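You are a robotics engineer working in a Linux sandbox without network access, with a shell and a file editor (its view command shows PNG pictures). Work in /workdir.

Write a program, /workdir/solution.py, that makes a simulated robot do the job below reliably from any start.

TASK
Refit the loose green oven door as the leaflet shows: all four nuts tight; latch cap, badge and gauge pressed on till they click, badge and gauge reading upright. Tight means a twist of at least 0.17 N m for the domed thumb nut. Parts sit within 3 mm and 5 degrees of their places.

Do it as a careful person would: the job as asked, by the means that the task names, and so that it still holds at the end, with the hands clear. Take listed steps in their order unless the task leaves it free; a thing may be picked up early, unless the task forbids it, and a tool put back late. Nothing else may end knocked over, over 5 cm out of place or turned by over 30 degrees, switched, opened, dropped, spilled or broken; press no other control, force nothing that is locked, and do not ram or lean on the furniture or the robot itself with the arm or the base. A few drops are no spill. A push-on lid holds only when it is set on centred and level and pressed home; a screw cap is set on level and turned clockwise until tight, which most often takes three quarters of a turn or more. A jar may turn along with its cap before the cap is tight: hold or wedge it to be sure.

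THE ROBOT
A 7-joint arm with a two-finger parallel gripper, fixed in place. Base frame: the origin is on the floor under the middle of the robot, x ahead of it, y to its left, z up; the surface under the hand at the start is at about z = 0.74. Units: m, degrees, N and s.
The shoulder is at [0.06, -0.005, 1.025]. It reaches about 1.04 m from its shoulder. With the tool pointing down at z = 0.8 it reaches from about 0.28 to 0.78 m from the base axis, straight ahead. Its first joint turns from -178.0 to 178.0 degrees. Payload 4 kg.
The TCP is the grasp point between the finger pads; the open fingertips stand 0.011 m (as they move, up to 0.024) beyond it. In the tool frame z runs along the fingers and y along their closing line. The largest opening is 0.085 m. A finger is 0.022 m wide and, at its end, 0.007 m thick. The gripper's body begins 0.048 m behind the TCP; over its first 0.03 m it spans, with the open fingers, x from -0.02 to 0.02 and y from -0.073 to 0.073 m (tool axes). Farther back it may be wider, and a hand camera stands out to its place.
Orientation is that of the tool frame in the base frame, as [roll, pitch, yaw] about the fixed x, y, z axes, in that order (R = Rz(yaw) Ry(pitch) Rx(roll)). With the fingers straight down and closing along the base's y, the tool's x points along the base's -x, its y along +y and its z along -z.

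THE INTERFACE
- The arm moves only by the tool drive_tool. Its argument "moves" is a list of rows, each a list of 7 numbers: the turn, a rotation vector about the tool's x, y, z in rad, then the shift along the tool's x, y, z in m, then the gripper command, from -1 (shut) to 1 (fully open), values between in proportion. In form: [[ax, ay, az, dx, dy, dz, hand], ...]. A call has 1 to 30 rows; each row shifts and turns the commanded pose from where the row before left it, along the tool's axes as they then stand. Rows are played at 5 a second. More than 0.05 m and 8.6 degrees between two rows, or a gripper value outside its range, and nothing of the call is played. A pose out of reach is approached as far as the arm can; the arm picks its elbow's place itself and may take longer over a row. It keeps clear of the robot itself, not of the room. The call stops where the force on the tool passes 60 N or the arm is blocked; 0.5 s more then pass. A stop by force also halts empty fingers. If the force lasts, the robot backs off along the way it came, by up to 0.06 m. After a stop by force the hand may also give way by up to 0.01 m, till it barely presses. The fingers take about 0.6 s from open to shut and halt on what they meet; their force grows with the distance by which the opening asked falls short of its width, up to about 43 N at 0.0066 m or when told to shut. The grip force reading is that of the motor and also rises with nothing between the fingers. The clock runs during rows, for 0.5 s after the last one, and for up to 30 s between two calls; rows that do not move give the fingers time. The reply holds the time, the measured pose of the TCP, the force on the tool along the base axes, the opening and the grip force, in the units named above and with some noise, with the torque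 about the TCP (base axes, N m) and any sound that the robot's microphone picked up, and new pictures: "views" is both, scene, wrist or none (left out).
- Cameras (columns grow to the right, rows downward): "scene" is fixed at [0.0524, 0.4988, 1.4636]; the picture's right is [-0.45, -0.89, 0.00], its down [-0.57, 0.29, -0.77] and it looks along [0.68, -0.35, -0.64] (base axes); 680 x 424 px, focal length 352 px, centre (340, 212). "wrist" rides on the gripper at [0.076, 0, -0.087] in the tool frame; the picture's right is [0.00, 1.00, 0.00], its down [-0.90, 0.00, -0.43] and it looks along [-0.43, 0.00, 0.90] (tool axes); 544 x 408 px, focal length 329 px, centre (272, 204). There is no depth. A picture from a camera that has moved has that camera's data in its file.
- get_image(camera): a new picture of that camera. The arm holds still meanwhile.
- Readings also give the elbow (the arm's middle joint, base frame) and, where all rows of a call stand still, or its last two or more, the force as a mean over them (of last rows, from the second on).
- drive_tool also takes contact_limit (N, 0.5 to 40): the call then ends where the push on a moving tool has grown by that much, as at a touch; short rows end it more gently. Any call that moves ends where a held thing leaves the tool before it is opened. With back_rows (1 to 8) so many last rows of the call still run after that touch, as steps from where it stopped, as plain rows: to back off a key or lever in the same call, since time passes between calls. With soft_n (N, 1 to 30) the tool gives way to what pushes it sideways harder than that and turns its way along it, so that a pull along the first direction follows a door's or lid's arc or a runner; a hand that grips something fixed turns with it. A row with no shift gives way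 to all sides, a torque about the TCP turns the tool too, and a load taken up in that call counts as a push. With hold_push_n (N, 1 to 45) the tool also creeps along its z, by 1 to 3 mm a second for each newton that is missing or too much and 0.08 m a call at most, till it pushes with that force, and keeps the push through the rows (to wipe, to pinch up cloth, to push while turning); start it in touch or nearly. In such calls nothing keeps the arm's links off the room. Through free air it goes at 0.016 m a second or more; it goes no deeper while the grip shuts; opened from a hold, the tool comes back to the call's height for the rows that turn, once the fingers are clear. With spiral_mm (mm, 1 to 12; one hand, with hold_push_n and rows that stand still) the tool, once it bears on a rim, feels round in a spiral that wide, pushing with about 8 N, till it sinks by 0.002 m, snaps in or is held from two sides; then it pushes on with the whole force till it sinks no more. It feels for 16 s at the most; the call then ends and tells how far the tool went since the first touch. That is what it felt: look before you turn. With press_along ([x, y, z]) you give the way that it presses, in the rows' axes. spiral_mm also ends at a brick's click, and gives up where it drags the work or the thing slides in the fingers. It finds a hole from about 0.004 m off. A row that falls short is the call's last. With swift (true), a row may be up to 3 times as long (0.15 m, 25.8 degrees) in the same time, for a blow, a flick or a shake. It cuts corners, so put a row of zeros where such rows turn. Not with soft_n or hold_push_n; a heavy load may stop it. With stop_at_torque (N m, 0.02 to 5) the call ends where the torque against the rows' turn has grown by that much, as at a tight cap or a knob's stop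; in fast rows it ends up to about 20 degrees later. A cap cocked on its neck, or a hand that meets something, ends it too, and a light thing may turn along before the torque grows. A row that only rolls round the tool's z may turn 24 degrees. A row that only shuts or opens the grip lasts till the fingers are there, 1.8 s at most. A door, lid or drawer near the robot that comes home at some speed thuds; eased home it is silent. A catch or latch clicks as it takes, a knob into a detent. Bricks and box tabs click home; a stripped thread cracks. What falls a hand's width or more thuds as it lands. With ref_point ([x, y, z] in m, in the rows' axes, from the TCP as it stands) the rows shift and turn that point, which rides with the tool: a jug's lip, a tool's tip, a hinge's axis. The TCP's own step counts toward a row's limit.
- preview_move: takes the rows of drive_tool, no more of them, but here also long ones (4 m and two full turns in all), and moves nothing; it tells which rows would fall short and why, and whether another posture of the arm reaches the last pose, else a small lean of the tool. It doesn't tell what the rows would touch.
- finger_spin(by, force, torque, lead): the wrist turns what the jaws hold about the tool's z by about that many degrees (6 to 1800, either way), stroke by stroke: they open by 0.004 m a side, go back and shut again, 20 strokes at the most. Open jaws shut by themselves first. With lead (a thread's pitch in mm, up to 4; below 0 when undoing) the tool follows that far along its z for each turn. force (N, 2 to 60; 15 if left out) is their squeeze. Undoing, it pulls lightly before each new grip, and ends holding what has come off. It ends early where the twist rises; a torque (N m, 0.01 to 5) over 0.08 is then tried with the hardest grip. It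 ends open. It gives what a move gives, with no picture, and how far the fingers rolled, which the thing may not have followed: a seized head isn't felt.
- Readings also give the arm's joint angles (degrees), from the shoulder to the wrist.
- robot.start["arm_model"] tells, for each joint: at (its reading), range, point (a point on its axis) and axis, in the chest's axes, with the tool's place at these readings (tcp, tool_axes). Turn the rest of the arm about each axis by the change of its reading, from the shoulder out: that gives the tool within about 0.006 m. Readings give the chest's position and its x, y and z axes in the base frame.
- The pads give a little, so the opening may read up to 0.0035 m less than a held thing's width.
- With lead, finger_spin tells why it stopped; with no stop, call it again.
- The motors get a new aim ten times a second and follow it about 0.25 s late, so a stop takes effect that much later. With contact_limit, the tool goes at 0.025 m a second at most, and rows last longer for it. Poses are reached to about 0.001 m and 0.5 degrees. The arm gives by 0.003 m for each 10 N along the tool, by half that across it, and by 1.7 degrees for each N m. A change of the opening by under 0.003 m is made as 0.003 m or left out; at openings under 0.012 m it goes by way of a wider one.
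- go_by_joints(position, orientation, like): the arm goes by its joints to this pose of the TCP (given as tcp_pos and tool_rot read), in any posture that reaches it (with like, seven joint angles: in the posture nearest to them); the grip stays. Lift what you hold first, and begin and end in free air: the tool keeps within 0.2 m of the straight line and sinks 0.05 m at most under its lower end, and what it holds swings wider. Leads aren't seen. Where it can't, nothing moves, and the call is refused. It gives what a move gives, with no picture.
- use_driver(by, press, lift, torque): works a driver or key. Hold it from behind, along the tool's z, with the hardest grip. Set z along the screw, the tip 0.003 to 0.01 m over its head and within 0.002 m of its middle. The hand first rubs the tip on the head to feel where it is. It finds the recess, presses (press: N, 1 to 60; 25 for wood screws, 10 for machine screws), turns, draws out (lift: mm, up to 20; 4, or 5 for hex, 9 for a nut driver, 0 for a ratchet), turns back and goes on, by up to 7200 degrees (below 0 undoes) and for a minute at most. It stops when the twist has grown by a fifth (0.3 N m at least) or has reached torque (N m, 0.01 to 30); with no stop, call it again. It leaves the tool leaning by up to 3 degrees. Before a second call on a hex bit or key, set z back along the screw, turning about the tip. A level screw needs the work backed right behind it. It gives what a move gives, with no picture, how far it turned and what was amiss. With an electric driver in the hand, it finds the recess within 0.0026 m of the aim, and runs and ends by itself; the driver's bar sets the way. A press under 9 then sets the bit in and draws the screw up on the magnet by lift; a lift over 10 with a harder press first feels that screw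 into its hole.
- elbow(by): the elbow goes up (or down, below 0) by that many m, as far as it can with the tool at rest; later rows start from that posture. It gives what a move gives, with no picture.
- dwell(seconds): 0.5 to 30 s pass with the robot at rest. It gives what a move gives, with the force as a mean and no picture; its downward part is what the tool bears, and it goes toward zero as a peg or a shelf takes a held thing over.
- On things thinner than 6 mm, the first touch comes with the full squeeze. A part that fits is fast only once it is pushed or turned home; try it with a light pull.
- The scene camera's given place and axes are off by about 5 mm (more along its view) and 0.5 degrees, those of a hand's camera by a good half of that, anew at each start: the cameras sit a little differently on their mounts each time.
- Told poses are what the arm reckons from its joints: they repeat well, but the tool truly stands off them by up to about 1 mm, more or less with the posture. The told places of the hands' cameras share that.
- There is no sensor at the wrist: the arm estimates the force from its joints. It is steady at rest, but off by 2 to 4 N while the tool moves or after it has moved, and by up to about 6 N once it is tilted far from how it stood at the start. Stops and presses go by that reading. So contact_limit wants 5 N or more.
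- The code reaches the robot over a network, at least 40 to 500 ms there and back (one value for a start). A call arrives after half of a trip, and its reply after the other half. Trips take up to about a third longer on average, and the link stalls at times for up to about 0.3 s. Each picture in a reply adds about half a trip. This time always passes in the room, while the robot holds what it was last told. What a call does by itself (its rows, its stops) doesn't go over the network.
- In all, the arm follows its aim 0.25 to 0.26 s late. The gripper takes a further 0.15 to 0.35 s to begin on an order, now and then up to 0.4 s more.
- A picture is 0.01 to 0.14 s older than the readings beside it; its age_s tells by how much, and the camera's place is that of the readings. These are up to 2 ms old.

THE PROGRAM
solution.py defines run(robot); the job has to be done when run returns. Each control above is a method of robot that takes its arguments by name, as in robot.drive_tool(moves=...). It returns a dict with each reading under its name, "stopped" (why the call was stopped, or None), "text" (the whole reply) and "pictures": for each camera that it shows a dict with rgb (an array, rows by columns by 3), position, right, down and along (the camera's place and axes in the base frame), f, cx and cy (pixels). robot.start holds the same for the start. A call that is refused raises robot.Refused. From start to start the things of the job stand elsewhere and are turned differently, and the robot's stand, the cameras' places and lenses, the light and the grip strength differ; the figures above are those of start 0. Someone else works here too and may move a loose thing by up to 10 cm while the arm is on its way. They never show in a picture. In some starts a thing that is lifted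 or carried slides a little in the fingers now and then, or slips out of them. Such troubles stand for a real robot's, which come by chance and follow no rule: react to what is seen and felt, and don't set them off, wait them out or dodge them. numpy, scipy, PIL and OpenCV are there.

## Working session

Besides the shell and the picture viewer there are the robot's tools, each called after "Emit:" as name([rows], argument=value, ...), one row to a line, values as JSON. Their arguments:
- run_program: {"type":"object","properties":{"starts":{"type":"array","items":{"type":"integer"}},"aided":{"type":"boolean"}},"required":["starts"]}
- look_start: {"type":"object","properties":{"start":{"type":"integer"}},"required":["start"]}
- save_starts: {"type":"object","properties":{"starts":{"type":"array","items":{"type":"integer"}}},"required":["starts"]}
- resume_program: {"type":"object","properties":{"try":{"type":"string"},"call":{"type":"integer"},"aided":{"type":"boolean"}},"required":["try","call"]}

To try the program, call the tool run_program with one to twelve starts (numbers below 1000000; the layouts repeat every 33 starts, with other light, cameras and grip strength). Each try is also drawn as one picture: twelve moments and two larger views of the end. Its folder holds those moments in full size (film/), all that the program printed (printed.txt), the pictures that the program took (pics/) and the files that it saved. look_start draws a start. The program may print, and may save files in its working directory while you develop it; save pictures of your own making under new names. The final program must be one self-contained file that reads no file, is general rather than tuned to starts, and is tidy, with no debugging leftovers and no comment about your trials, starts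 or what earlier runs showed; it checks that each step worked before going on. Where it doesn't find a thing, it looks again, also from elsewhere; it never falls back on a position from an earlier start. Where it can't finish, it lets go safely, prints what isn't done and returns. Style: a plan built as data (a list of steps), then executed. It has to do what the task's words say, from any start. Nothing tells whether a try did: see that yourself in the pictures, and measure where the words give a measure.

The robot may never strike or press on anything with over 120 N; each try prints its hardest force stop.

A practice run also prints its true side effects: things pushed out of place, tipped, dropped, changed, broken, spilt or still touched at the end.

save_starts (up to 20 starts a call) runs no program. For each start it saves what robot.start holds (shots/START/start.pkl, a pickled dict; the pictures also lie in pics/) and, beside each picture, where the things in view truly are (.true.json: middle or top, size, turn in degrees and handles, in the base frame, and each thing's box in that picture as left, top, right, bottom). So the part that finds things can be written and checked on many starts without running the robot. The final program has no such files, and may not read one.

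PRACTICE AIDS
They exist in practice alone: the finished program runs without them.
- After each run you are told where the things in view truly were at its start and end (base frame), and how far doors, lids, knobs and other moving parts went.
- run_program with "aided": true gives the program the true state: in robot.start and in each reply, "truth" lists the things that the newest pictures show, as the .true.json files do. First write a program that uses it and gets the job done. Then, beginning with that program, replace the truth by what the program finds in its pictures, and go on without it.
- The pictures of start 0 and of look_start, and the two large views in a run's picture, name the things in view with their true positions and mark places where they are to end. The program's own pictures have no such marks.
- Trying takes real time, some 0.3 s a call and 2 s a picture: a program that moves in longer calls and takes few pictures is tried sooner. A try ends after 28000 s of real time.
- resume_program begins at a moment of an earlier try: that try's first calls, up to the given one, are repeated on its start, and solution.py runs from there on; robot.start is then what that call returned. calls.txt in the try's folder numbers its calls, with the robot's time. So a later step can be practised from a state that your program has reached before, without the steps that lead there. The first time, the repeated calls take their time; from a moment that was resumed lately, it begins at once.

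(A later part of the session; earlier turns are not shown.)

View /workdir/tmp/l0.png

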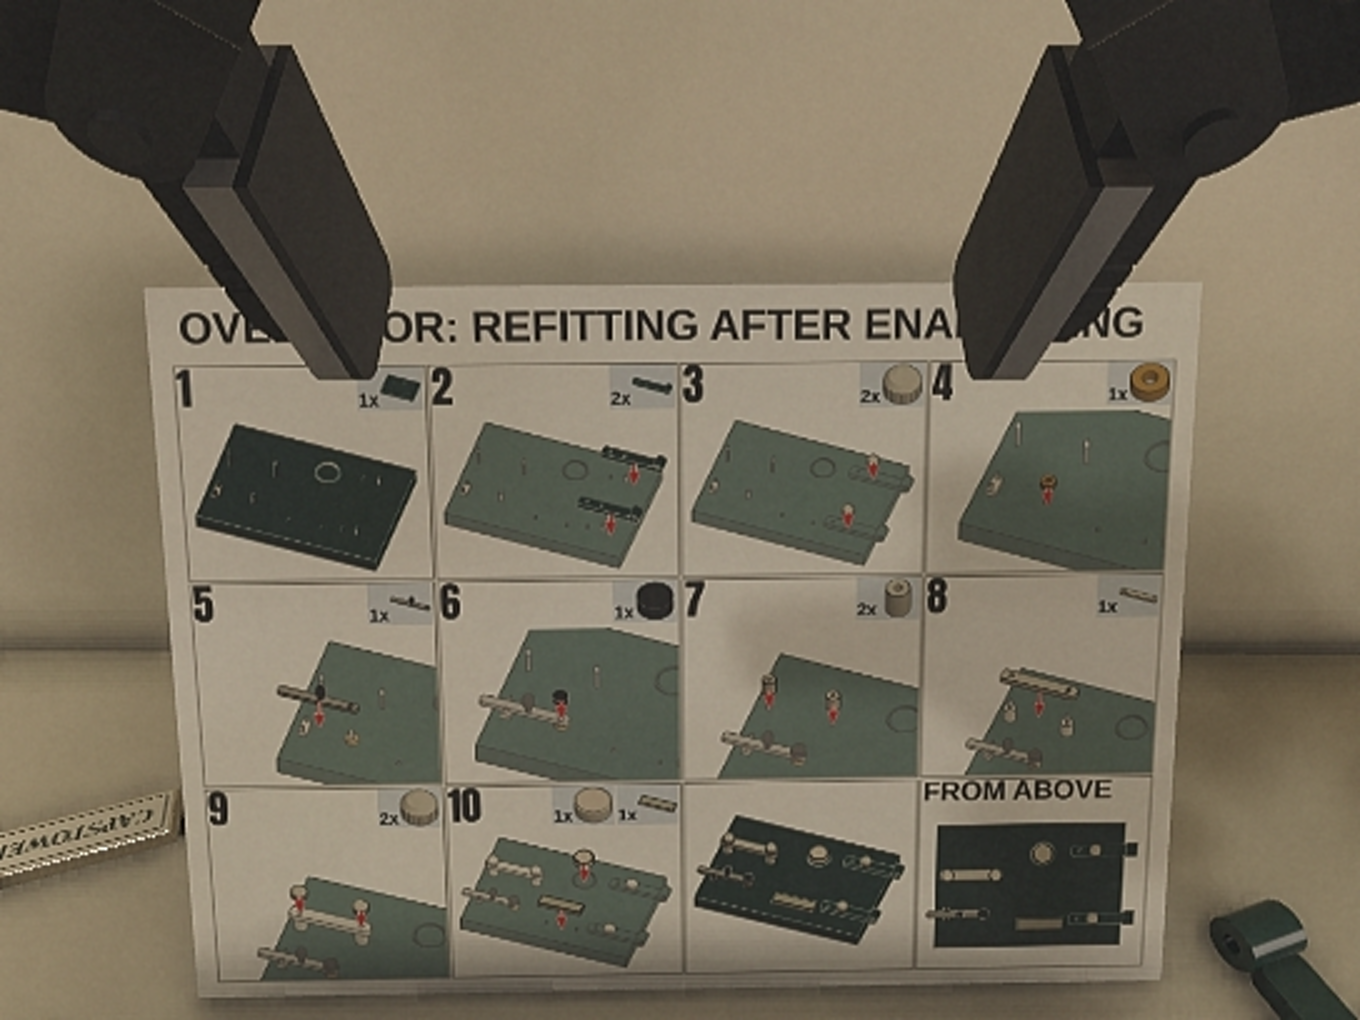

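View /workdir/tmp/l1.png

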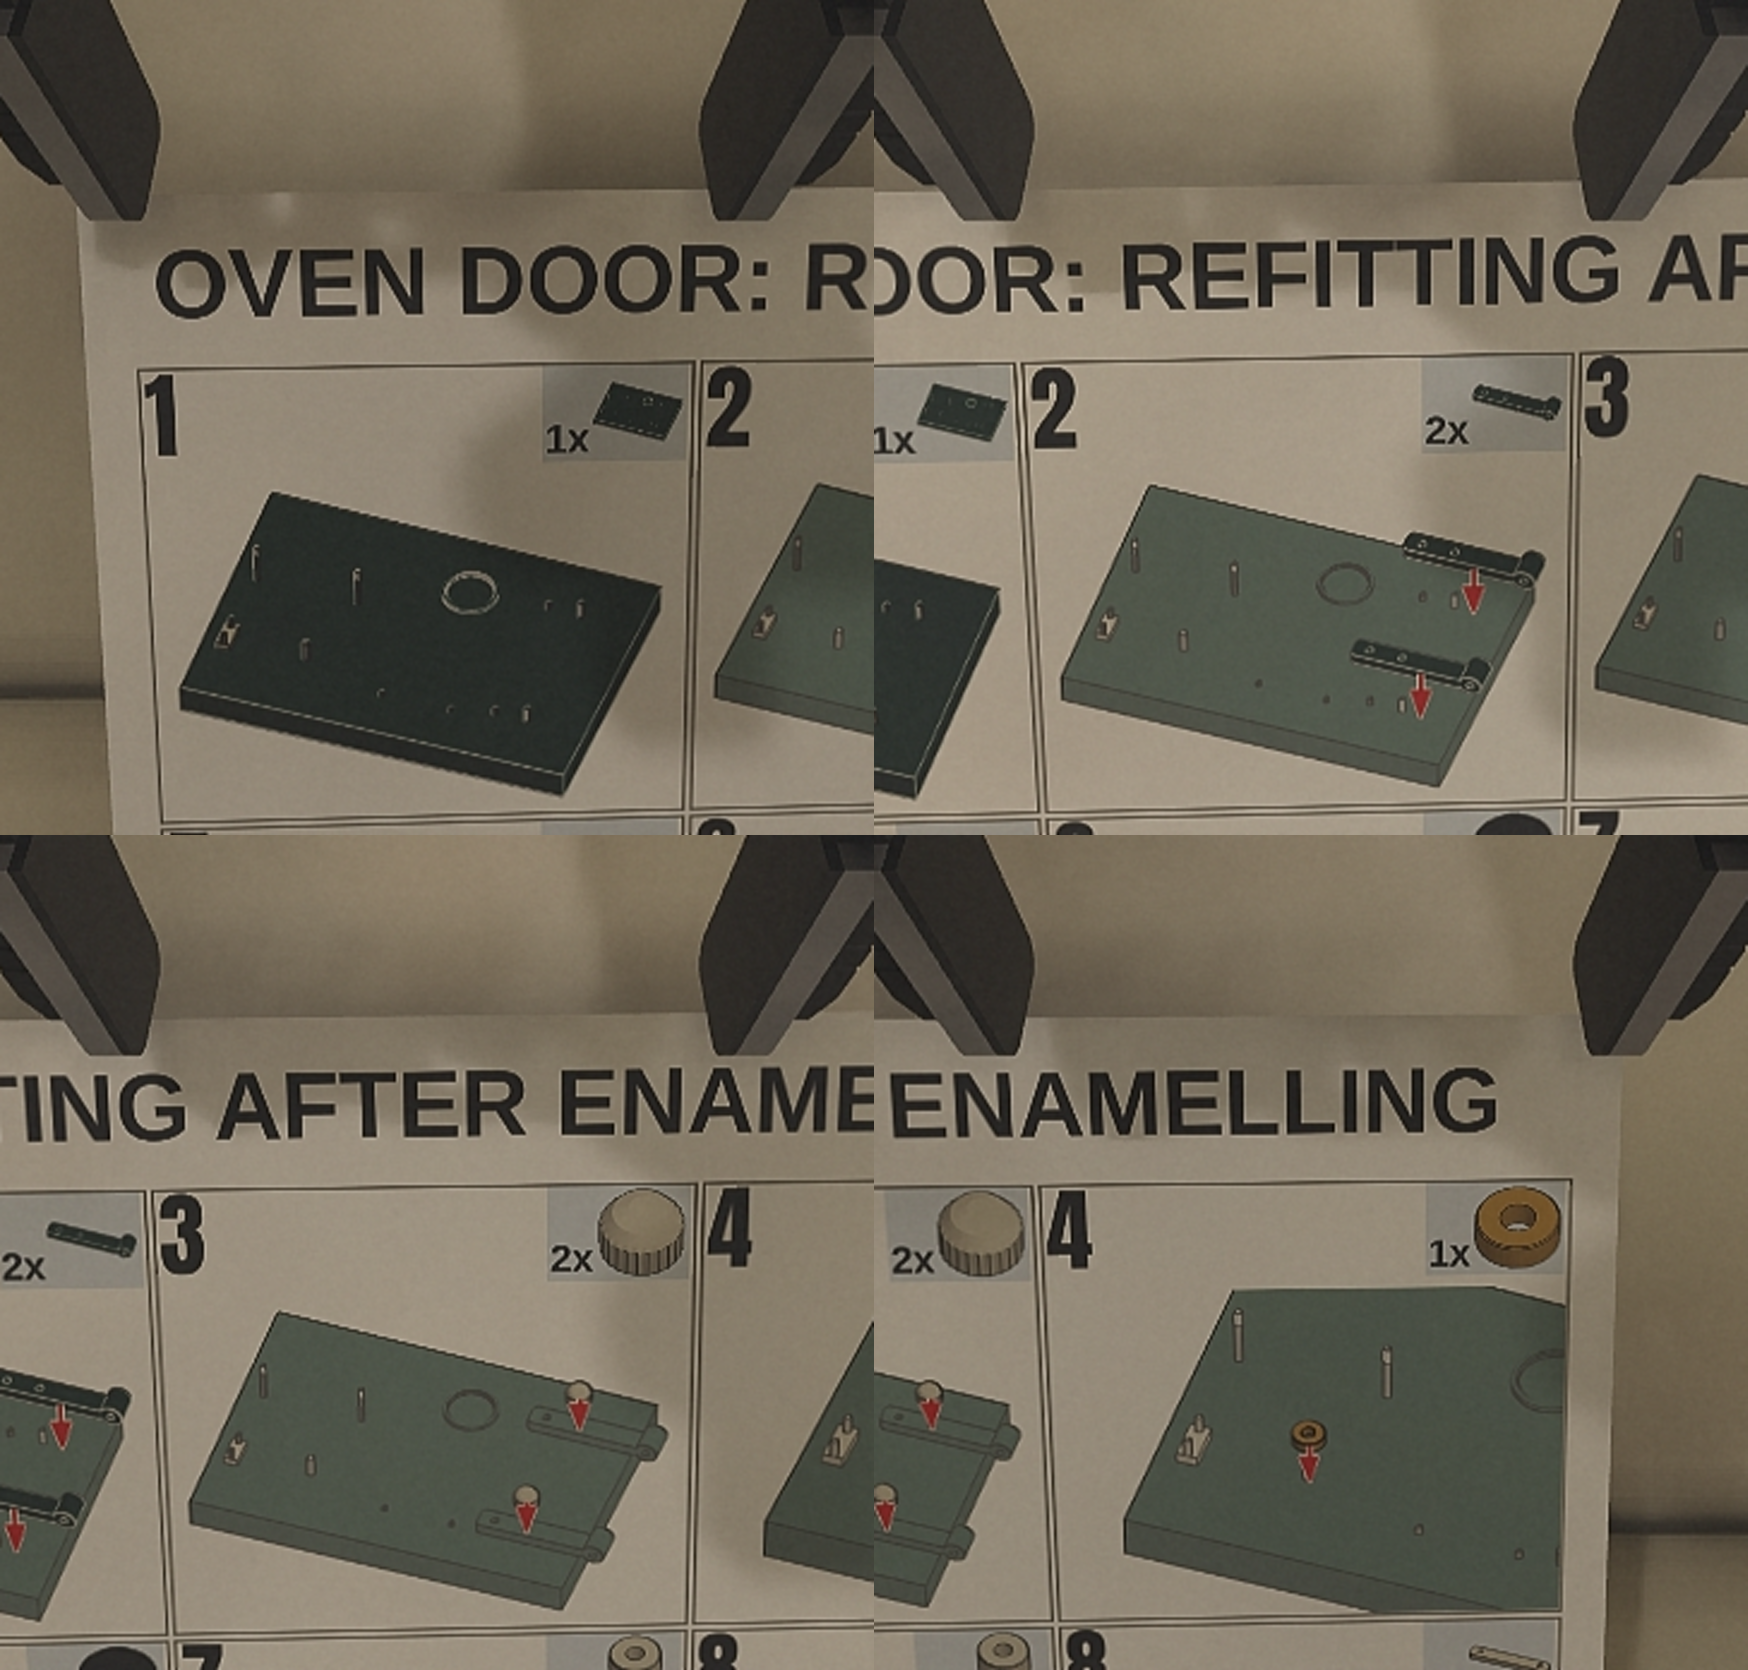

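View /workdir/tmp/l2.png

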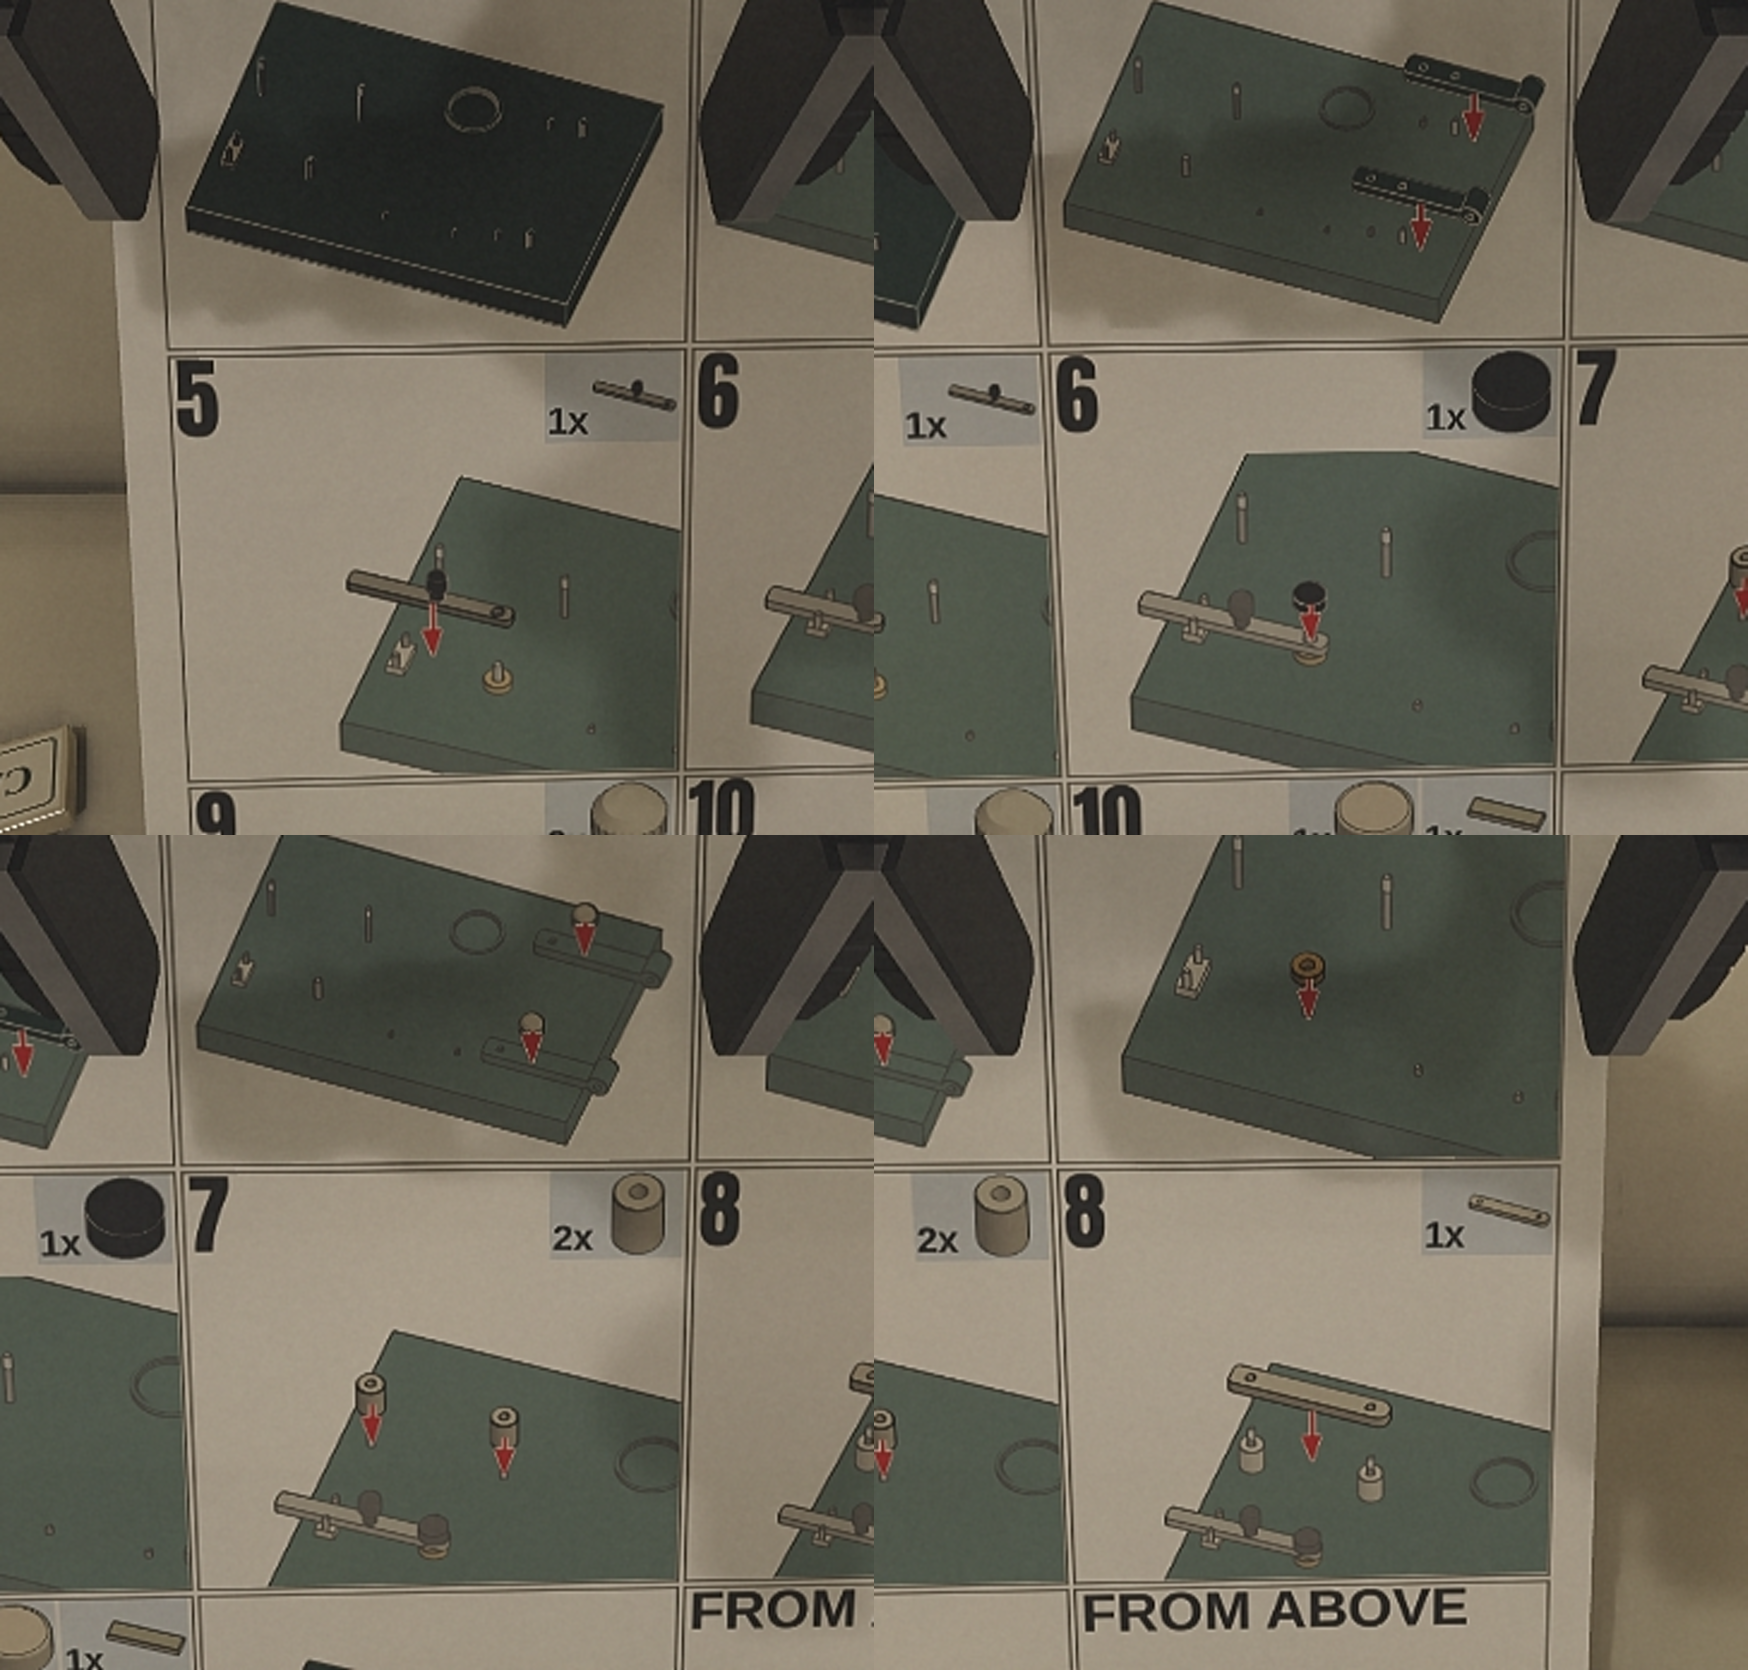

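View /workdir/tmp/l3.png

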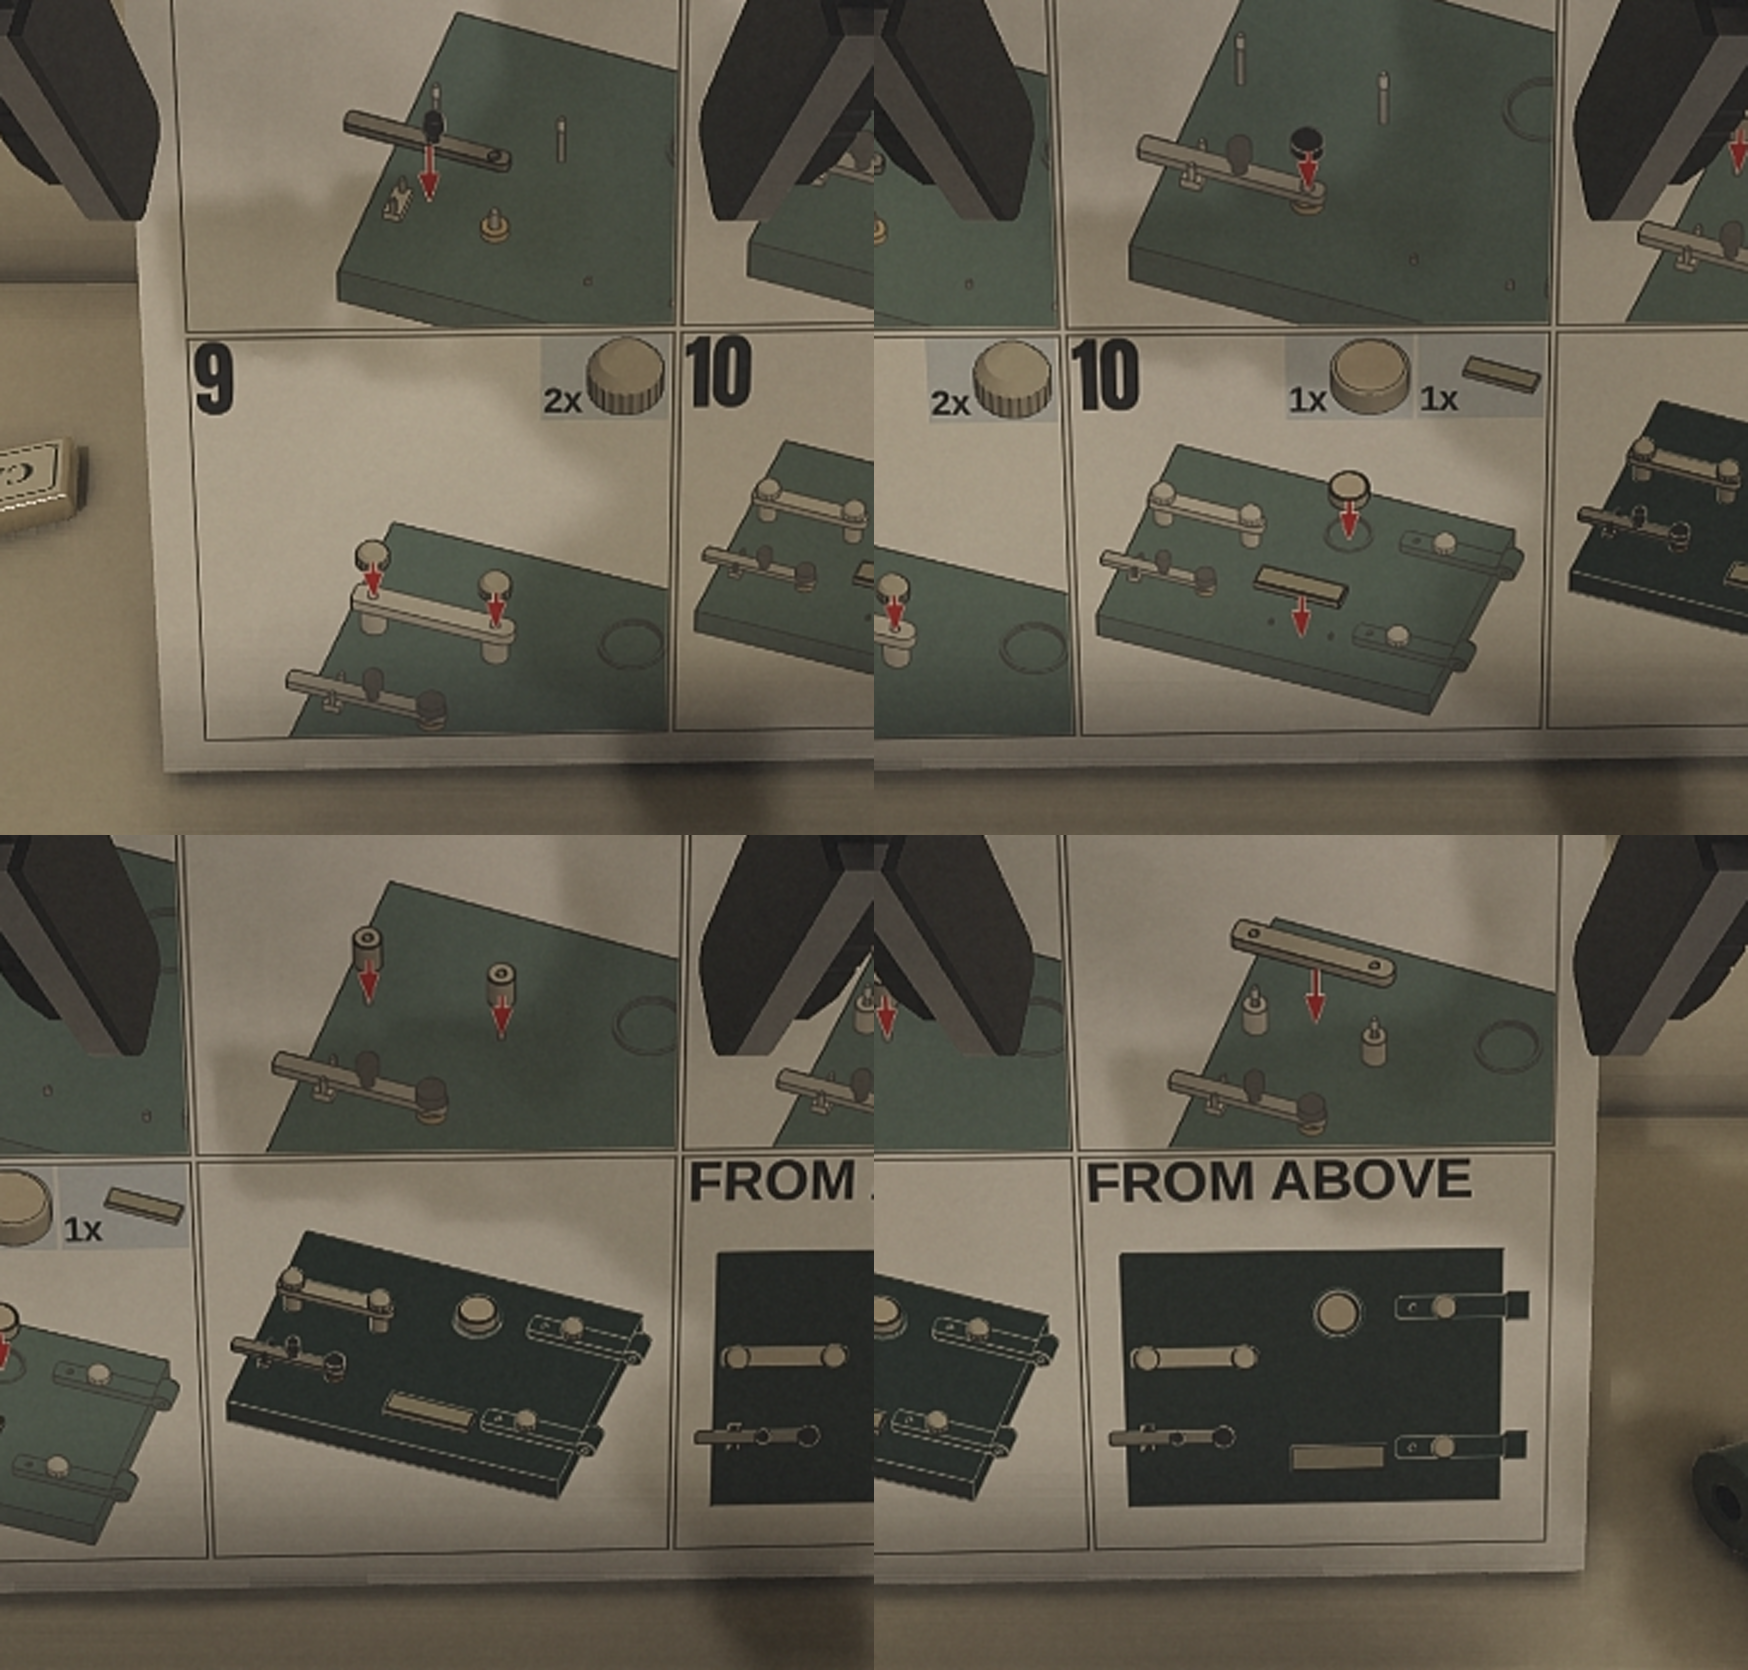

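View /workdir/runs/004_start1/film.png

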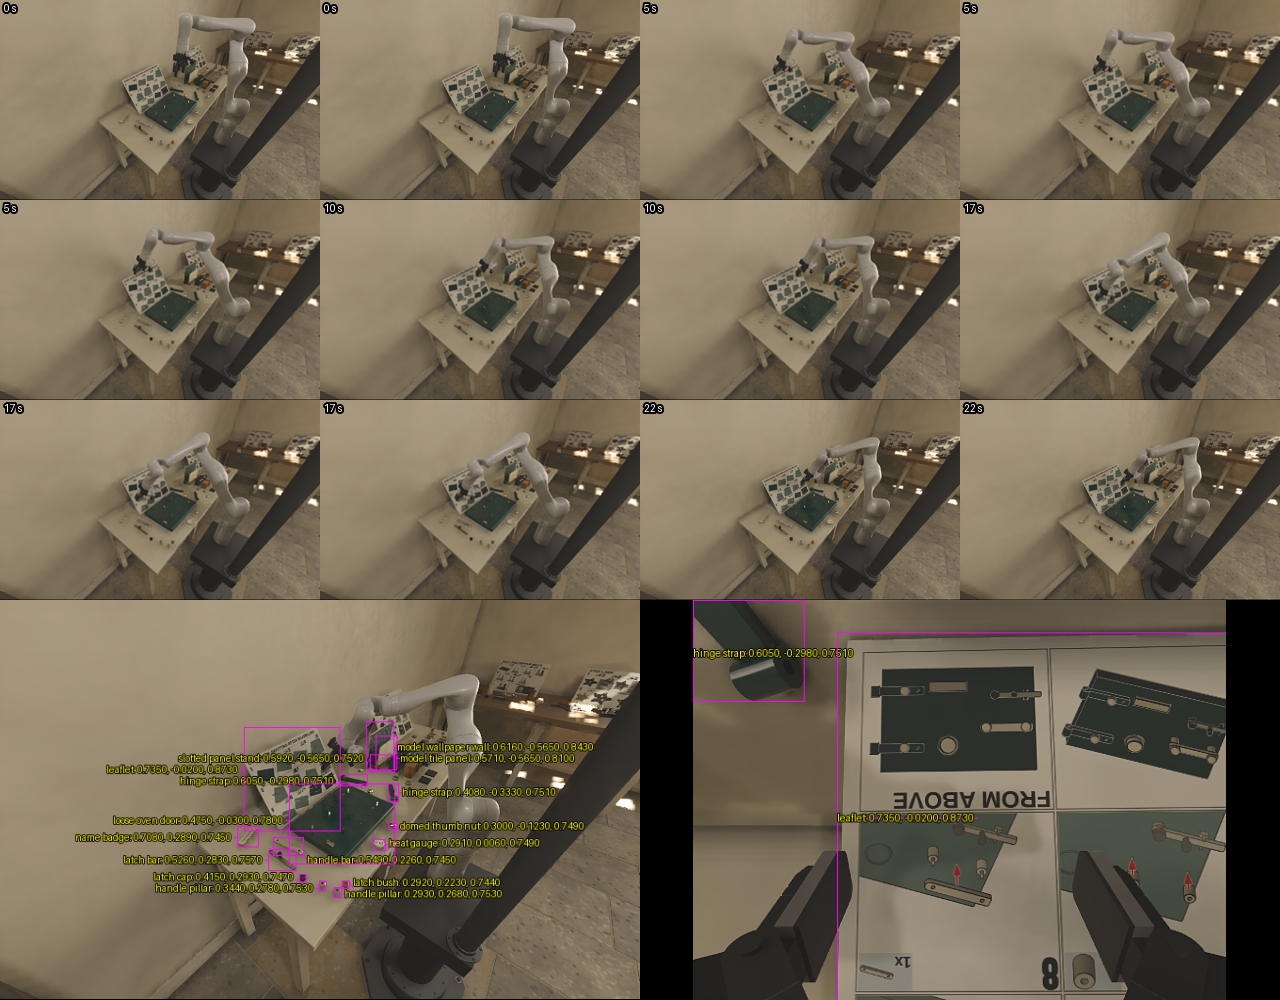

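```bash
cd /workdir; cat > dev/lay.py <<'E'
import json,pickle,numpy as np,cv2
def truth(s):
    th={}
    for c in ['scene','wrist']:
        for t in json.load(open(f'/workdir/shots/{s}/pics/000_{c}.true.json'))['things']:
            th[(t['name'],tuple(t['centre']))]=t
    return list(th.values())
if __name__=='__main__':
  for s in range(40):
    d=pickle.load(open(f'/workdir/shots/{s}/start.pkl','rb'))
    T=truth(s)
    door=[t for t in T if t['name']=='loose oven door']
    r=[(np.hypot(*t['centre'][:2]),t['name']) for t in T if 'model' not in t['name'] and t['name'] not in('leaflet','loose oven door')]
    print(s,len(r),d['tcp_pos'],[round(j) for j in d['joint angles']],door and (door[0]['centre'],door[0]['yaw']),'%.2f %s'%min(r),'%.2f %s'%max(r), [ (t['centre'],t['yaw']) for t in T if t['name']=='leaflet'])
E
python3 dev/lay.py
```

```text
0 14 [0.5146, -0.1734, 1.0069] [3, 29, 40, 81, -18, 77, -143] ([0.625, 0.02, 0.78], -90.0) 0.46 domed thumb nut 0.79 handle pillar []
1 13 [0.456, -0.0611, 1.0704] [118, -44, 80, 89, 43, 98, 144] ([0.475, -0.03, 0.78], -90.0) 0.29 heat gauge 0.76 name badge [([0.735, -0.02, 0.873], -89.0)]
2 14 [0.4755, -0.1212, 1.0314] [18, 22, 50, 89, -17, 77, -146] ([0.475, 0.07, 0.78], -90.0) 0.32 domed thumb nut 0.81 handle pillar []
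3 14 [0.0414, 0.4462, 1.0927] [92, 18, 0, 76, 0, 86, 88] [] 0.34 domed thumb nut 0.83 handle pillar []
4 14 [0.3659, -0.2781, 1.0782] [-39, 14, 4, 84, -1, 82, -137] [] 0.40 handle pillar 0.90 name badge []
5 14 [0.3627, 0.2822, 1.0888] [37, 14, -7, 82, 2, 84, 136] ([0.428, 0.385, 0.78], -45.0) 0.39 domed thumb nut 0.87 domed thumb nut []
6 14 [0.4594, 0.0234, 1.0829] [-45, 38, -92, 84, 39, 95, 138] [] 0.36 latch cap 0.85 heat gauge []
7 14 [0.3408, -0.3086, 1.0542] [-48, 15, 0, 87, 0, 78, -132] [] 0.26 latch cap 0.76 name badge []
8 14 [0.4486, 0.295, 1.0685] [31, 25, -10, 71, 4, 84, 140] ([0.475, 0.07, 0.78], -90.0) 0.31 domed thumb nut 0.78 name badge [([0.743, 0.119, 0.873], -90.0)]
9 14 [-0.0119, 0.4598, 1.0461] [95, 22, -6, 79, 2, 79, 80] [] 0.39 latch cap 0.89 handle pillar []
10 14 [0.4281, -0.083, 1.0943] [16, 9, 36, 89, -5, 84, -161] ([0.425, -0.08, 0.78], -90.0) 0.26 domed thumb nut 0.79 hinge strap [([0.695, -0.091, 0.873], -91.0)]
11 14 [0.0429, 0.3737, 1.0942] [91, 8, -1, 88, 0, 83, 87] [] 0.39 domed thumb nut 0.86 name badge []
12 14 [0.4501, -0.2797, 1.0085] [-23, 25, 20, 82, -9, 74, -136] ([0.475, -0.08, 0.78], -90.0) 0.31 latch cap 0.81 handle pillar []
13 14 [0.3679, 0.2764, 1.0674] [35, 15, -9, 86, 2, 80, 136] ([0.428, 0.385, 0.78], -45.0) 0.42 domed thumb nut 0.84 name badge []
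14 14 [0.4248, 0.319, 1.0821] [39, 24, -3, 69, 1, 87, 138] ([0.475, 0.07, 0.78], -90.0) 0.31 domed thumb nut 0.80 latch cap []
15 14 [0.4929, -0.2284, 1.0413] [-5, 28, 38, 76, -17, 82, -138] ([0.425, -0.08, 0.78], -90.0) 0.24 latch cap 0.63 hinge strap [([0.694, -0.053, 0.873], -89.0)]
16 14 [0.375, 0.2659, 1.0674] [28, 15, -15, 86, 4, 80, 136] ([0.525, 0.12, 0.78], -90.0) 0.40 domed thumb nut 0.87 name badge []
17 14 [0.4938, -0.2277, 1.0345] [-5, 28, 37, 77, -16, 81, -138] [] 0.36 domed thumb nut 0.86 latch bar []
18 14 [0.0673, 0.4549, 0.9976] [87, 22, -3, 88, 1, 70, 90] [] 0.42 handle pillar 0.90 hinge strap []
19 14 [0.3447, 0.3046, 1.0897] [44, 14, -3, 82, 1, 84, 133] ([0.475, 0.07, 0.78], -90.0) 0.29 domed thumb nut 0.79 name badge []
20 11 [0.5355, -0.0941, 1.022] [16, 29, 45, 80, -20, 80, -151] ([0.475, -0.08, 0.78], -90.0) 0.36 latch cap 0.79 domed thumb nut [([0.736, -0.008, 0.873], -90.0)]
21 14 [0.3957, 0.234, 1.0977] [15, 15, -26, 81, 7, 85, 139] ([0.475, 0.07, 0.78], -90.0) 0.31 domed thumb nut 0.77 name badge []
22 14 [0.3437, 0.2904, 1.0031] [40, 16, -8, 96, 2, 68, 132] ([0.425, 0.02, 0.78], -90.0) 0.26 domed thumb nut 0.78 latch cap []
23 14 [0.3959, 0.1831, 1.0826] [-2, 13, -38, 88, 8, 82, 143] ([0.463, 0.421, 0.78], -45.0) 0.44 latch bush 0.85 domed thumb nut []
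24 14 [0.4489, 0.1009, 1.0971] [-31, 25, -70, 82, 23, 89, 142] ([0.475, 0.02, 0.78], -90.0) 0.29 domed thumb nut 0.73 handle pillar [([0.725, 0.032, 0.873], -89.0)]
25 14 [0.1998, 0.4374, 1.0042] [72, 22, 0, 86, 0, 72, 108] ([0.428, 0.385, 0.78], -45.0) 0.40 handle pillar 0.87 name badge []
26 14 [0.4887, -0.2377, 1.0128] [-7, 29, 36, 79, -17, 77, -136] ([0.475, -0.03, 0.78], -90.0) 0.29 domed thumb nut 0.74 name badge []
27 14 [0.4666, 0.1919, 1.0196] [-2, 26, -41, 85, 17, 76, 139] ([0.393, 0.421, 0.78], -45.0) 0.39 domed thumb nut 0.86 name badge []
28 14 [0.2132, 0.4073, 1.0016] [65, 20, -6, 91, 2, 69, 109] ([0.322, 0.421, 0.78], -45.0) 0.37 domed thumb nut 0.78 latch cap [([0.465, 0.657, 0.873], -47.0)]
29 14 [0.287, 0.3596, 1.085] [59, 16, 2, 81, -1, 83, 123] ([0.393, 0.35, 0.78], -45.0) 0.38 domed thumb nut 0.77 name badge [([0.55, 0.561, 0.873], -43.0)]
30 14 [0.4781, -0.0933, 1.0178] [20, 21, 46, 91, -16, 74, -151] ([0.425, -0.03, 0.78], -90.0) 0.28 domed thumb nut 0.74 latch cap [([0.679, -0.074, 0.873], -90.0)]
31 14 [0.4408, -0.0118, 1.079] [57, 31, 96, 91, -31, 92, -141] ([0.475, -0.03, 0.78], -90.0) 0.29 handle pillar 0.76 domed thumb nut [([0.74, -0.03, 0.873], -88.0)]
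32 13 [0.0504, 0.4567, 0.996] [90, 23, -2, 87, 1, 70, 88] ([0.322, 0.491, 0.78], -45.0) 0.38 handle pillar 0.82 hinge strap []
33 14 [0.3247, 0.3245, 1.079] [50, 15, -1, 83, 0, 82, 129] [] 0.46 domed thumb nut 0.79 handle pillar []
34 14 [0.4082, -0.2153, 1.0809] [-9, 14, 30, 85, -7, 82, -141] ([0.475, -0.03, 0.78], -90.0) 0.29 heat gauge 0.76 name badge []
35 14 [0.4805, -0.2538, 0.9977] [-14, 28, 27, 81, -13, 74, -138] [] 0.32 domed thumb nut 0.81 handle pillar []
36 14 [-0.036, 0.4582, 1.0241] [94, 24, -12, 81, 5, 76, 74] [] 0.34 domed thumb nut 0.83 handle pillar []
37 14 [0.4566, -0.0541, 1.0895] [120, -43, 78, 86, 43, 101, 144] ([0.575, -0.03, 0.78], -90.0) 0.40 handle pillar 0.90 name badge []
38 14 [0.3183, 0.3316, 1.0614] [50, 16, -2, 86, 1, 79, 128] ([0.428, 0.385, 0.78], -45.0) 0.39 domed thumb nut 0.87 domed thumb nut [([0.564, 0.62, 0.873], -45.0)]
39 14 [0.0049, 0.4439, 1.0638] [92, 19, -7, 80, 2, 81, 81] [] 0.36 latch cap 0.85 heat gauge []
```

```bash
cd /workdir; cat > dev/base.py <<'E'
import numpy as np, cv2, pickle
from scipy.spatial.transform import Rotation as Rot

def Rz(a):
    return Rot.from_euler('z', a, degrees=True).as_matrix()
def wrap(a):
    return (a + 180.0) % 360.0 - 180.0
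CAM_T = np.array([0.076, 0, -0.087])
SH = np.array([0.06, 0, 1.025])
def down(yaw, lean=0.0):
    """tool down, camera side pointing to azimuth yaw; lean>0 swings the fingers toward the camera side"""
    return Rz(yaw) @ Rot.from_euler('y', -lean, degrees=True).as_matrix() @ np.diag([1., -1., -1.])
def azim(p):
    return np.degrees(np.arctan2(p[1]-SH[1], p[0]-SH[0]))
def split(R):
    z = R[:, 2]; ax = np.cross([0,0,-1.], z); s = np.linalg.norm(ax)
    rv = ax / s * np.arctan2(s, -z[2]) if s > 1e-9 else np.zeros(3)
    F = Rot.from_rotvec(-rv).as_matrix() @ R
    return rv, np.degrees(np.arctan2(F[1,0], F[0,0]))
class Arm:
    def __init__(s, robot):
        s.r = robot; s.last = robot.start; s.hand = 1.0; s.shots = []
    @property
    def p(s): return np.array(s.last['tcp_pos'], float)
    @property
    def R(s): return Rot.from_euler('xyz', s.last['tool_rot'], degrees=True).as_matrix()
    def take(s, r):
        s.last = r
        if r['stopped']: print('STOP', r['stopped'])
        if r.get('pictures'): s.shots.append({k: v for k, v in r.items() if k != 'arm_model'})
        return r
    def rows(s, p, R, step=0.045, turn=8.0):
        p0, R0 = s.p, s.R
        t0, y0 = split(R0); t1, y1 = split(R)
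        y0 = azim(p0) + wrap(y0 - azim(p0)); y1 = azim(p) + wrap(y1 - azim(p))
        n = int(max(1, np.ceil(np.linalg.norm(p - p0) / step), np.ceil(np.hypot(y1-y0, np.degrees(np.linalg.norm(t1-t0))) / turn)))
        out = []; Rc = R0
        for i in range(1, n+1):
            Rn = Rot.from_rotvec(t0 + (t1-t0)*i/n).as_matrix() @ down(y0 + (y1-y0)*i/n)
            out.append([*Rot.from_matrix(Rc.T @ Rn).as_rotvec(), *(Rc.T @ (p - p0) / n), s.hand])
            Rc = Rn
        return [[float(v) for v in r] for r in out]
    def go(s, p, R, step=0.045, turn=8.0, still=0, **kw):
        rows = s.rows(np.array(p, float), R, step, turn) + [[0,0,0,0,0,0,s.hand]]*still
        while len(rows) > 30:
            s.take(s.r.drive_tool(moves=rows[:30])); rows = rows[30:]
        return s.take(s.r.drive_tool(moves=rows, **kw))
    def home(s, p, yaw):
        az = azim(p)
        return s.take(s.r.go_by_joints(position=list(map(float,p)), orientation=list(map(float,Rot.from_matrix(down(yaw)).as_euler('xyz', degrees=True))), like=[float(az), 15, 0, 85, 0, 80, float(wrap(yaw-az))]))
    def view(s, target, yaw, lean, dist, **kw):
        R = down(yaw, lean)
        cam = np.array(target) - R @ np.array([-0.43, 0, 0.9028]) * dist
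        p = cam - R @ CAM_T
        r = s.go(p, R, still=1, views='wrist')
        print('view', np.round(target,3), yaw, lean, 'err', np.round((s.p-p)*1000,1), np.round(np.degrees(Rot.from_matrix(s.R.T@R).as_rotvec()),2), s.last['joint angles'], s.last['force'])
        return r
    def save(s, name='shots.pkl'):
        pickle.dump(s.shots, open(name, 'wb'))
E
cat dev/base.py > solution.py; cat >> solution.py <<'E'

def run(robot):
    a = Arm(robot)
    T = {}
    for t in robot.start['truth']: T.setdefault(t['name'], []).append(t)
    c = np.array(T['loose oven door'][0]['centre']); c[2] = 0.77
    print(a.home([c[0]-0.05, c[1], 1.08], 0)['text'])
    for i in range(3):
        print(a.take(robot.drive_tool(moves=[[0,0,0,0,0,0,1]]*2))['text'])
    for i in range(3):
        print(a.take(robot.drive_tool(moves=[[0,0,0,0.0005,0,0,1]]))['tcp_pos'])
    print(robot.preview_move(moves=[[0,0,0,0.5,0,0,1]]))
    print(robot.preview_move(moves=[[0,0,0,0.05,0,0,1]]))
    for yaw in (0, 90, -90): a.view(c+[-0.02,0,0], yaw, 20, 0.42)
    spots = [(-0.075,-0.1),(-0.08,0.0),(-0.06,0.125),(0.02,0.115),(0.07,-0.03),(0.075,-0.11)]
    for u,v in spots:
        for yaw in (-120, -60, 0, 60, 120) if u < 0.05 else (-120,-70,70,120):
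            a.view(c+[u,v,0.01 if v<0.11 else 0.025], yaw, 0, 0.185)
    a.go(a.p+[0,0,0.1], a.R)
    a.save()
E
```

```text
(no output)
```

Emit:
run_program(starts=[8], aided=true)

```text
start 8: the program ran to its end; ended at 136 s after 46 calls; force stops 0; side effects: none; picture: runs/005_start8/film.png
truly, at the start (base frame, m): hinge strap middle [0.33, -0.236, 0.751], turned -43.0 degrees; hinge strap middle [0.446, -0.245, 0.751], turned 89.0 degrees; handle pillar middle [0.297, 0.129, 0.753], turned 177.0 degrees; handle pillar middle [0.408, 0.363, 0.753], turned -59.0 degrees; handle bar middle [0.48, 0.312, 0.745], turned -10.0 degrees; latch bush middle [0.309, 0.235, 0.744], turned -160.0 degrees; latch bar middle [0.536, 0.359, 0.757], turned -1.0 degrees; domed thumb nut middle [0.731, -0.243, 0.749], turned 159.0 degrees; domed thumb nut middle [0.644, -0.281, 0.749], turned -27.0 degrees; domed thumb nut middle [0.6, -0.162, 0.749], turned 162.0 degrees; domed thumb nut middle [0.31, -0.001, 0.749], turned 146.0 degrees; latch cap middle [0.346, 0.455, 0.747], turned 2.0 degrees; name badge middle [0.646, 0.443, 0.745], turned 159.0 degrees; heat gauge middle [0.329, 0.375, 0.749], turned 106.0 degrees; loose oven door middle [0.475, 0.07, 0.78], turned -90.0 degrees; leaflet middle [0.743, 0.119, 0.873], turned -90.0 degrees
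truly, at the end (base frame, m): hinge strap middle [0.33, -0.236, 0.751], turned -43.0 degrees; hinge strap middle [0.446, -0.245, 0.751], turned 89.0 degrees; handle pillar middle [0.297, 0.129, 0.753], turned 177.0 degrees; handle pillar middle [0.408, 0.363, 0.753], turned -59.0 degrees; handle bar middle [0.48, 0.312, 0.745], turned -10.0 degrees; latch bush middle [0.309, 0.235, 0.744], turned -160.0 degrees; latch bar middle [0.536, 0.359, 0.757], turned -1.0 degrees; domed thumb nut middle [0.731, -0.243, 0.749], turned 159.0 degrees; domed thumb nut middle [0.644, -0.281, 0.749], turned -27.0 degrees; domed thumb nut middle [0.6, -0.162, 0.749], turned 162.0 degrees; domed thumb nut middle [0.31, -0.001, 0.749], turned 146.0 degrees; latch cap middle [0.346, 0.455, 0.747], turned 2.0 degrees; heat gauge middle [0.329, 0.375, 0.749], turned 106.0 degrees; loose oven door middle [0.475, 0.07, 0.78], turned -90.0 degrees; leaflet middle [0.743, 0.119, 0.873], turned -90.0 degrees; model hotplate lid middle [0.45, -0.36, 0.746], turned -87.0 degrees
 31.9] [0.2, -2.1, 0.8]
view [0.395 0.07  0.78 ] 120 0 err [-0.   0.  -0.2] [0.4 0.1 0.2] [-20.0, 27.2, -42.9, 120.9, 27.9, 41.6, 79.2] [-0.2, -0.6, 0.3]
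view [0.415 0.195 0.795] -120 0 err [-0.4  0.6  0.2] [ 0.1  0.1 -0.2] [44.5, 25.8, 22.1, 110.2, -13.3, 46.5, -135.4] [-1.1, -1.9, 0.2]
view [0.415 0.195 0.795] -60 0 err [-0.1 -0.4  0.2] [ 0.2 -0.3  0.1] [33.2, 25.4, 6.8, 109.0, -3.7, 46.0, -84.4] [-0.9, -0.6, 0.5]
view [0.415 0.195 0.795] 0 0 err [ 0.4 -0.2  0.7] [-0.1  0.1  0.1] [20.6, 26.3, -10.5, 108.1, 6.2, 46.1, -34.2] [-1.3, -0.5, 0.4]
view [0.415 0.195 0.795] 60 0 err [ 0.2  0.2 -0. ] [ 0.1 -0.   0. ] [10.5, 28.5, -25.9, 107.7, 16.6, 47.4, 15.0] [-1.4, -0.9, 1.5]
view [0.415 0.195 0.795] 120 0 err [-0.2  0.2 -0.8] [ 0.3 -0.   0. ] [0.0, 32.1, -41.9, 108.3, 27.7, 49.8, 64.1] [0.2, -0.6, 0.7]
view [0.495 0.185 0.795] -120 0 err [-0.3  0.5 -0.4] [ 0.4 -0.3  0.3] [37.8, 33.5, 23.2, 96.6, -15.9, 53.7, -128.2] [-0.4, -0.3, 1.2]
view [0.495 0.185 0.795] -60 0 err [ 0.  -0.4 -0.1] [-0.  -0.  -0.3] [26.6, 32.5, 6.3, 95.9, -4.3, 51.8, -78.9] [0.3, -0.3, -0.2]
view [0.495 0.185 0.795] 0 0 err [0.1 0.4 0.6] [ 0.1 -0.   0.1] [16.7, 33.4, -9.3, 94.8, 6.6, 52.3, -28.4] [-1.9, -0.2, 0.1]
view [0.495 0.185 0.795] 60 0 err [ 0.4  0.  -0. ] [ 0.1 -0.1 -0. ] [7.2, 35.5, -24.9, 94.6, 17.7, 53.7, 21.5] [0.2, -0.3, 0.1]
view [0.495 0.185 0.795] 120 0 err [-0.6 -0.7 -0.7] [ 0.2 -0.1 -0.1] [-2.5, 39.5, -41.6, 95.3, 30.2, 56.8, 70.5] [-0.6, -1.0, 0.6]
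view [0.545 0.04  0.78 ] -120 0 err [ 0.1 -0.1 -0.1] [-0.1 -0.1  0. ] [19.1, 36.2, 23.1, 95.0, -16.8, 52.3, -109.7] [-1.1, 0.6, -0.1]
view [0.545 0.04  0.78 ] -70 0 err [-0.1  1.2 -0.7] [-0.  0.  0.] [10.6, 35.5, 9.8, 94.0, -7.4, 51.1, -67.9] [-0.2, -0.1, 0.6]
view [0.545 0.04  0.78 ] 70 0 err [ 0.4 -0.8 -0.5] [-0.1  0.3 -0.1] [-12.5, 39.2, -28.2, 92.6, 21.9, 54.0, 46.5] [-0.6, 0.3, -0.3]
view [0.545 0.04  0.78 ] 120 0 err [-0.7  0.5  0.4] [ 0.1 -0.1  0.2] [-20.0, 42.2, -41.2, 93.4, 31.8, 56.6, 88.4] [-0.3, -0.3, 0.0]
view [ 0.55 -0.04  0.78] -120 0 err [-0.2 -0.3  0.2] [0.1 0.3 0.1] [9.3, 36.6, 23.1, 94.0, -17.5, 52.9, -99.5] [-0.4, -0.2, 0.9]
view [ 0.55 -0.04  0.78] -70 0 err [ 0.6 -0.6 -0.1] [ 0.1  0.  -0.2] [1.4, 36.2, 10.3, 92.6, -7.6, 52.0, -58.4] [0.0, 0.1, 0.2]
view [ 0.55 -0.04  0.78] 70 0 err [-0.4  0.9 -0.5] [0.1 0.1 0.3] [-21.4, 39.3, -27.8, 92.1, 21.6, 53.9, 56.4] [-0.3, -0.5, 0.3]
view [ 0.55 -0.04  0.78] 120 0 err [ 0.3 -0.6  0.2] [ 0.  -0.1 -0.1] [-28.8, 42.6, -40.5, 92.1, 31.4, 57.2, 98.2] [-0.2, -0.9, 0.2]
```

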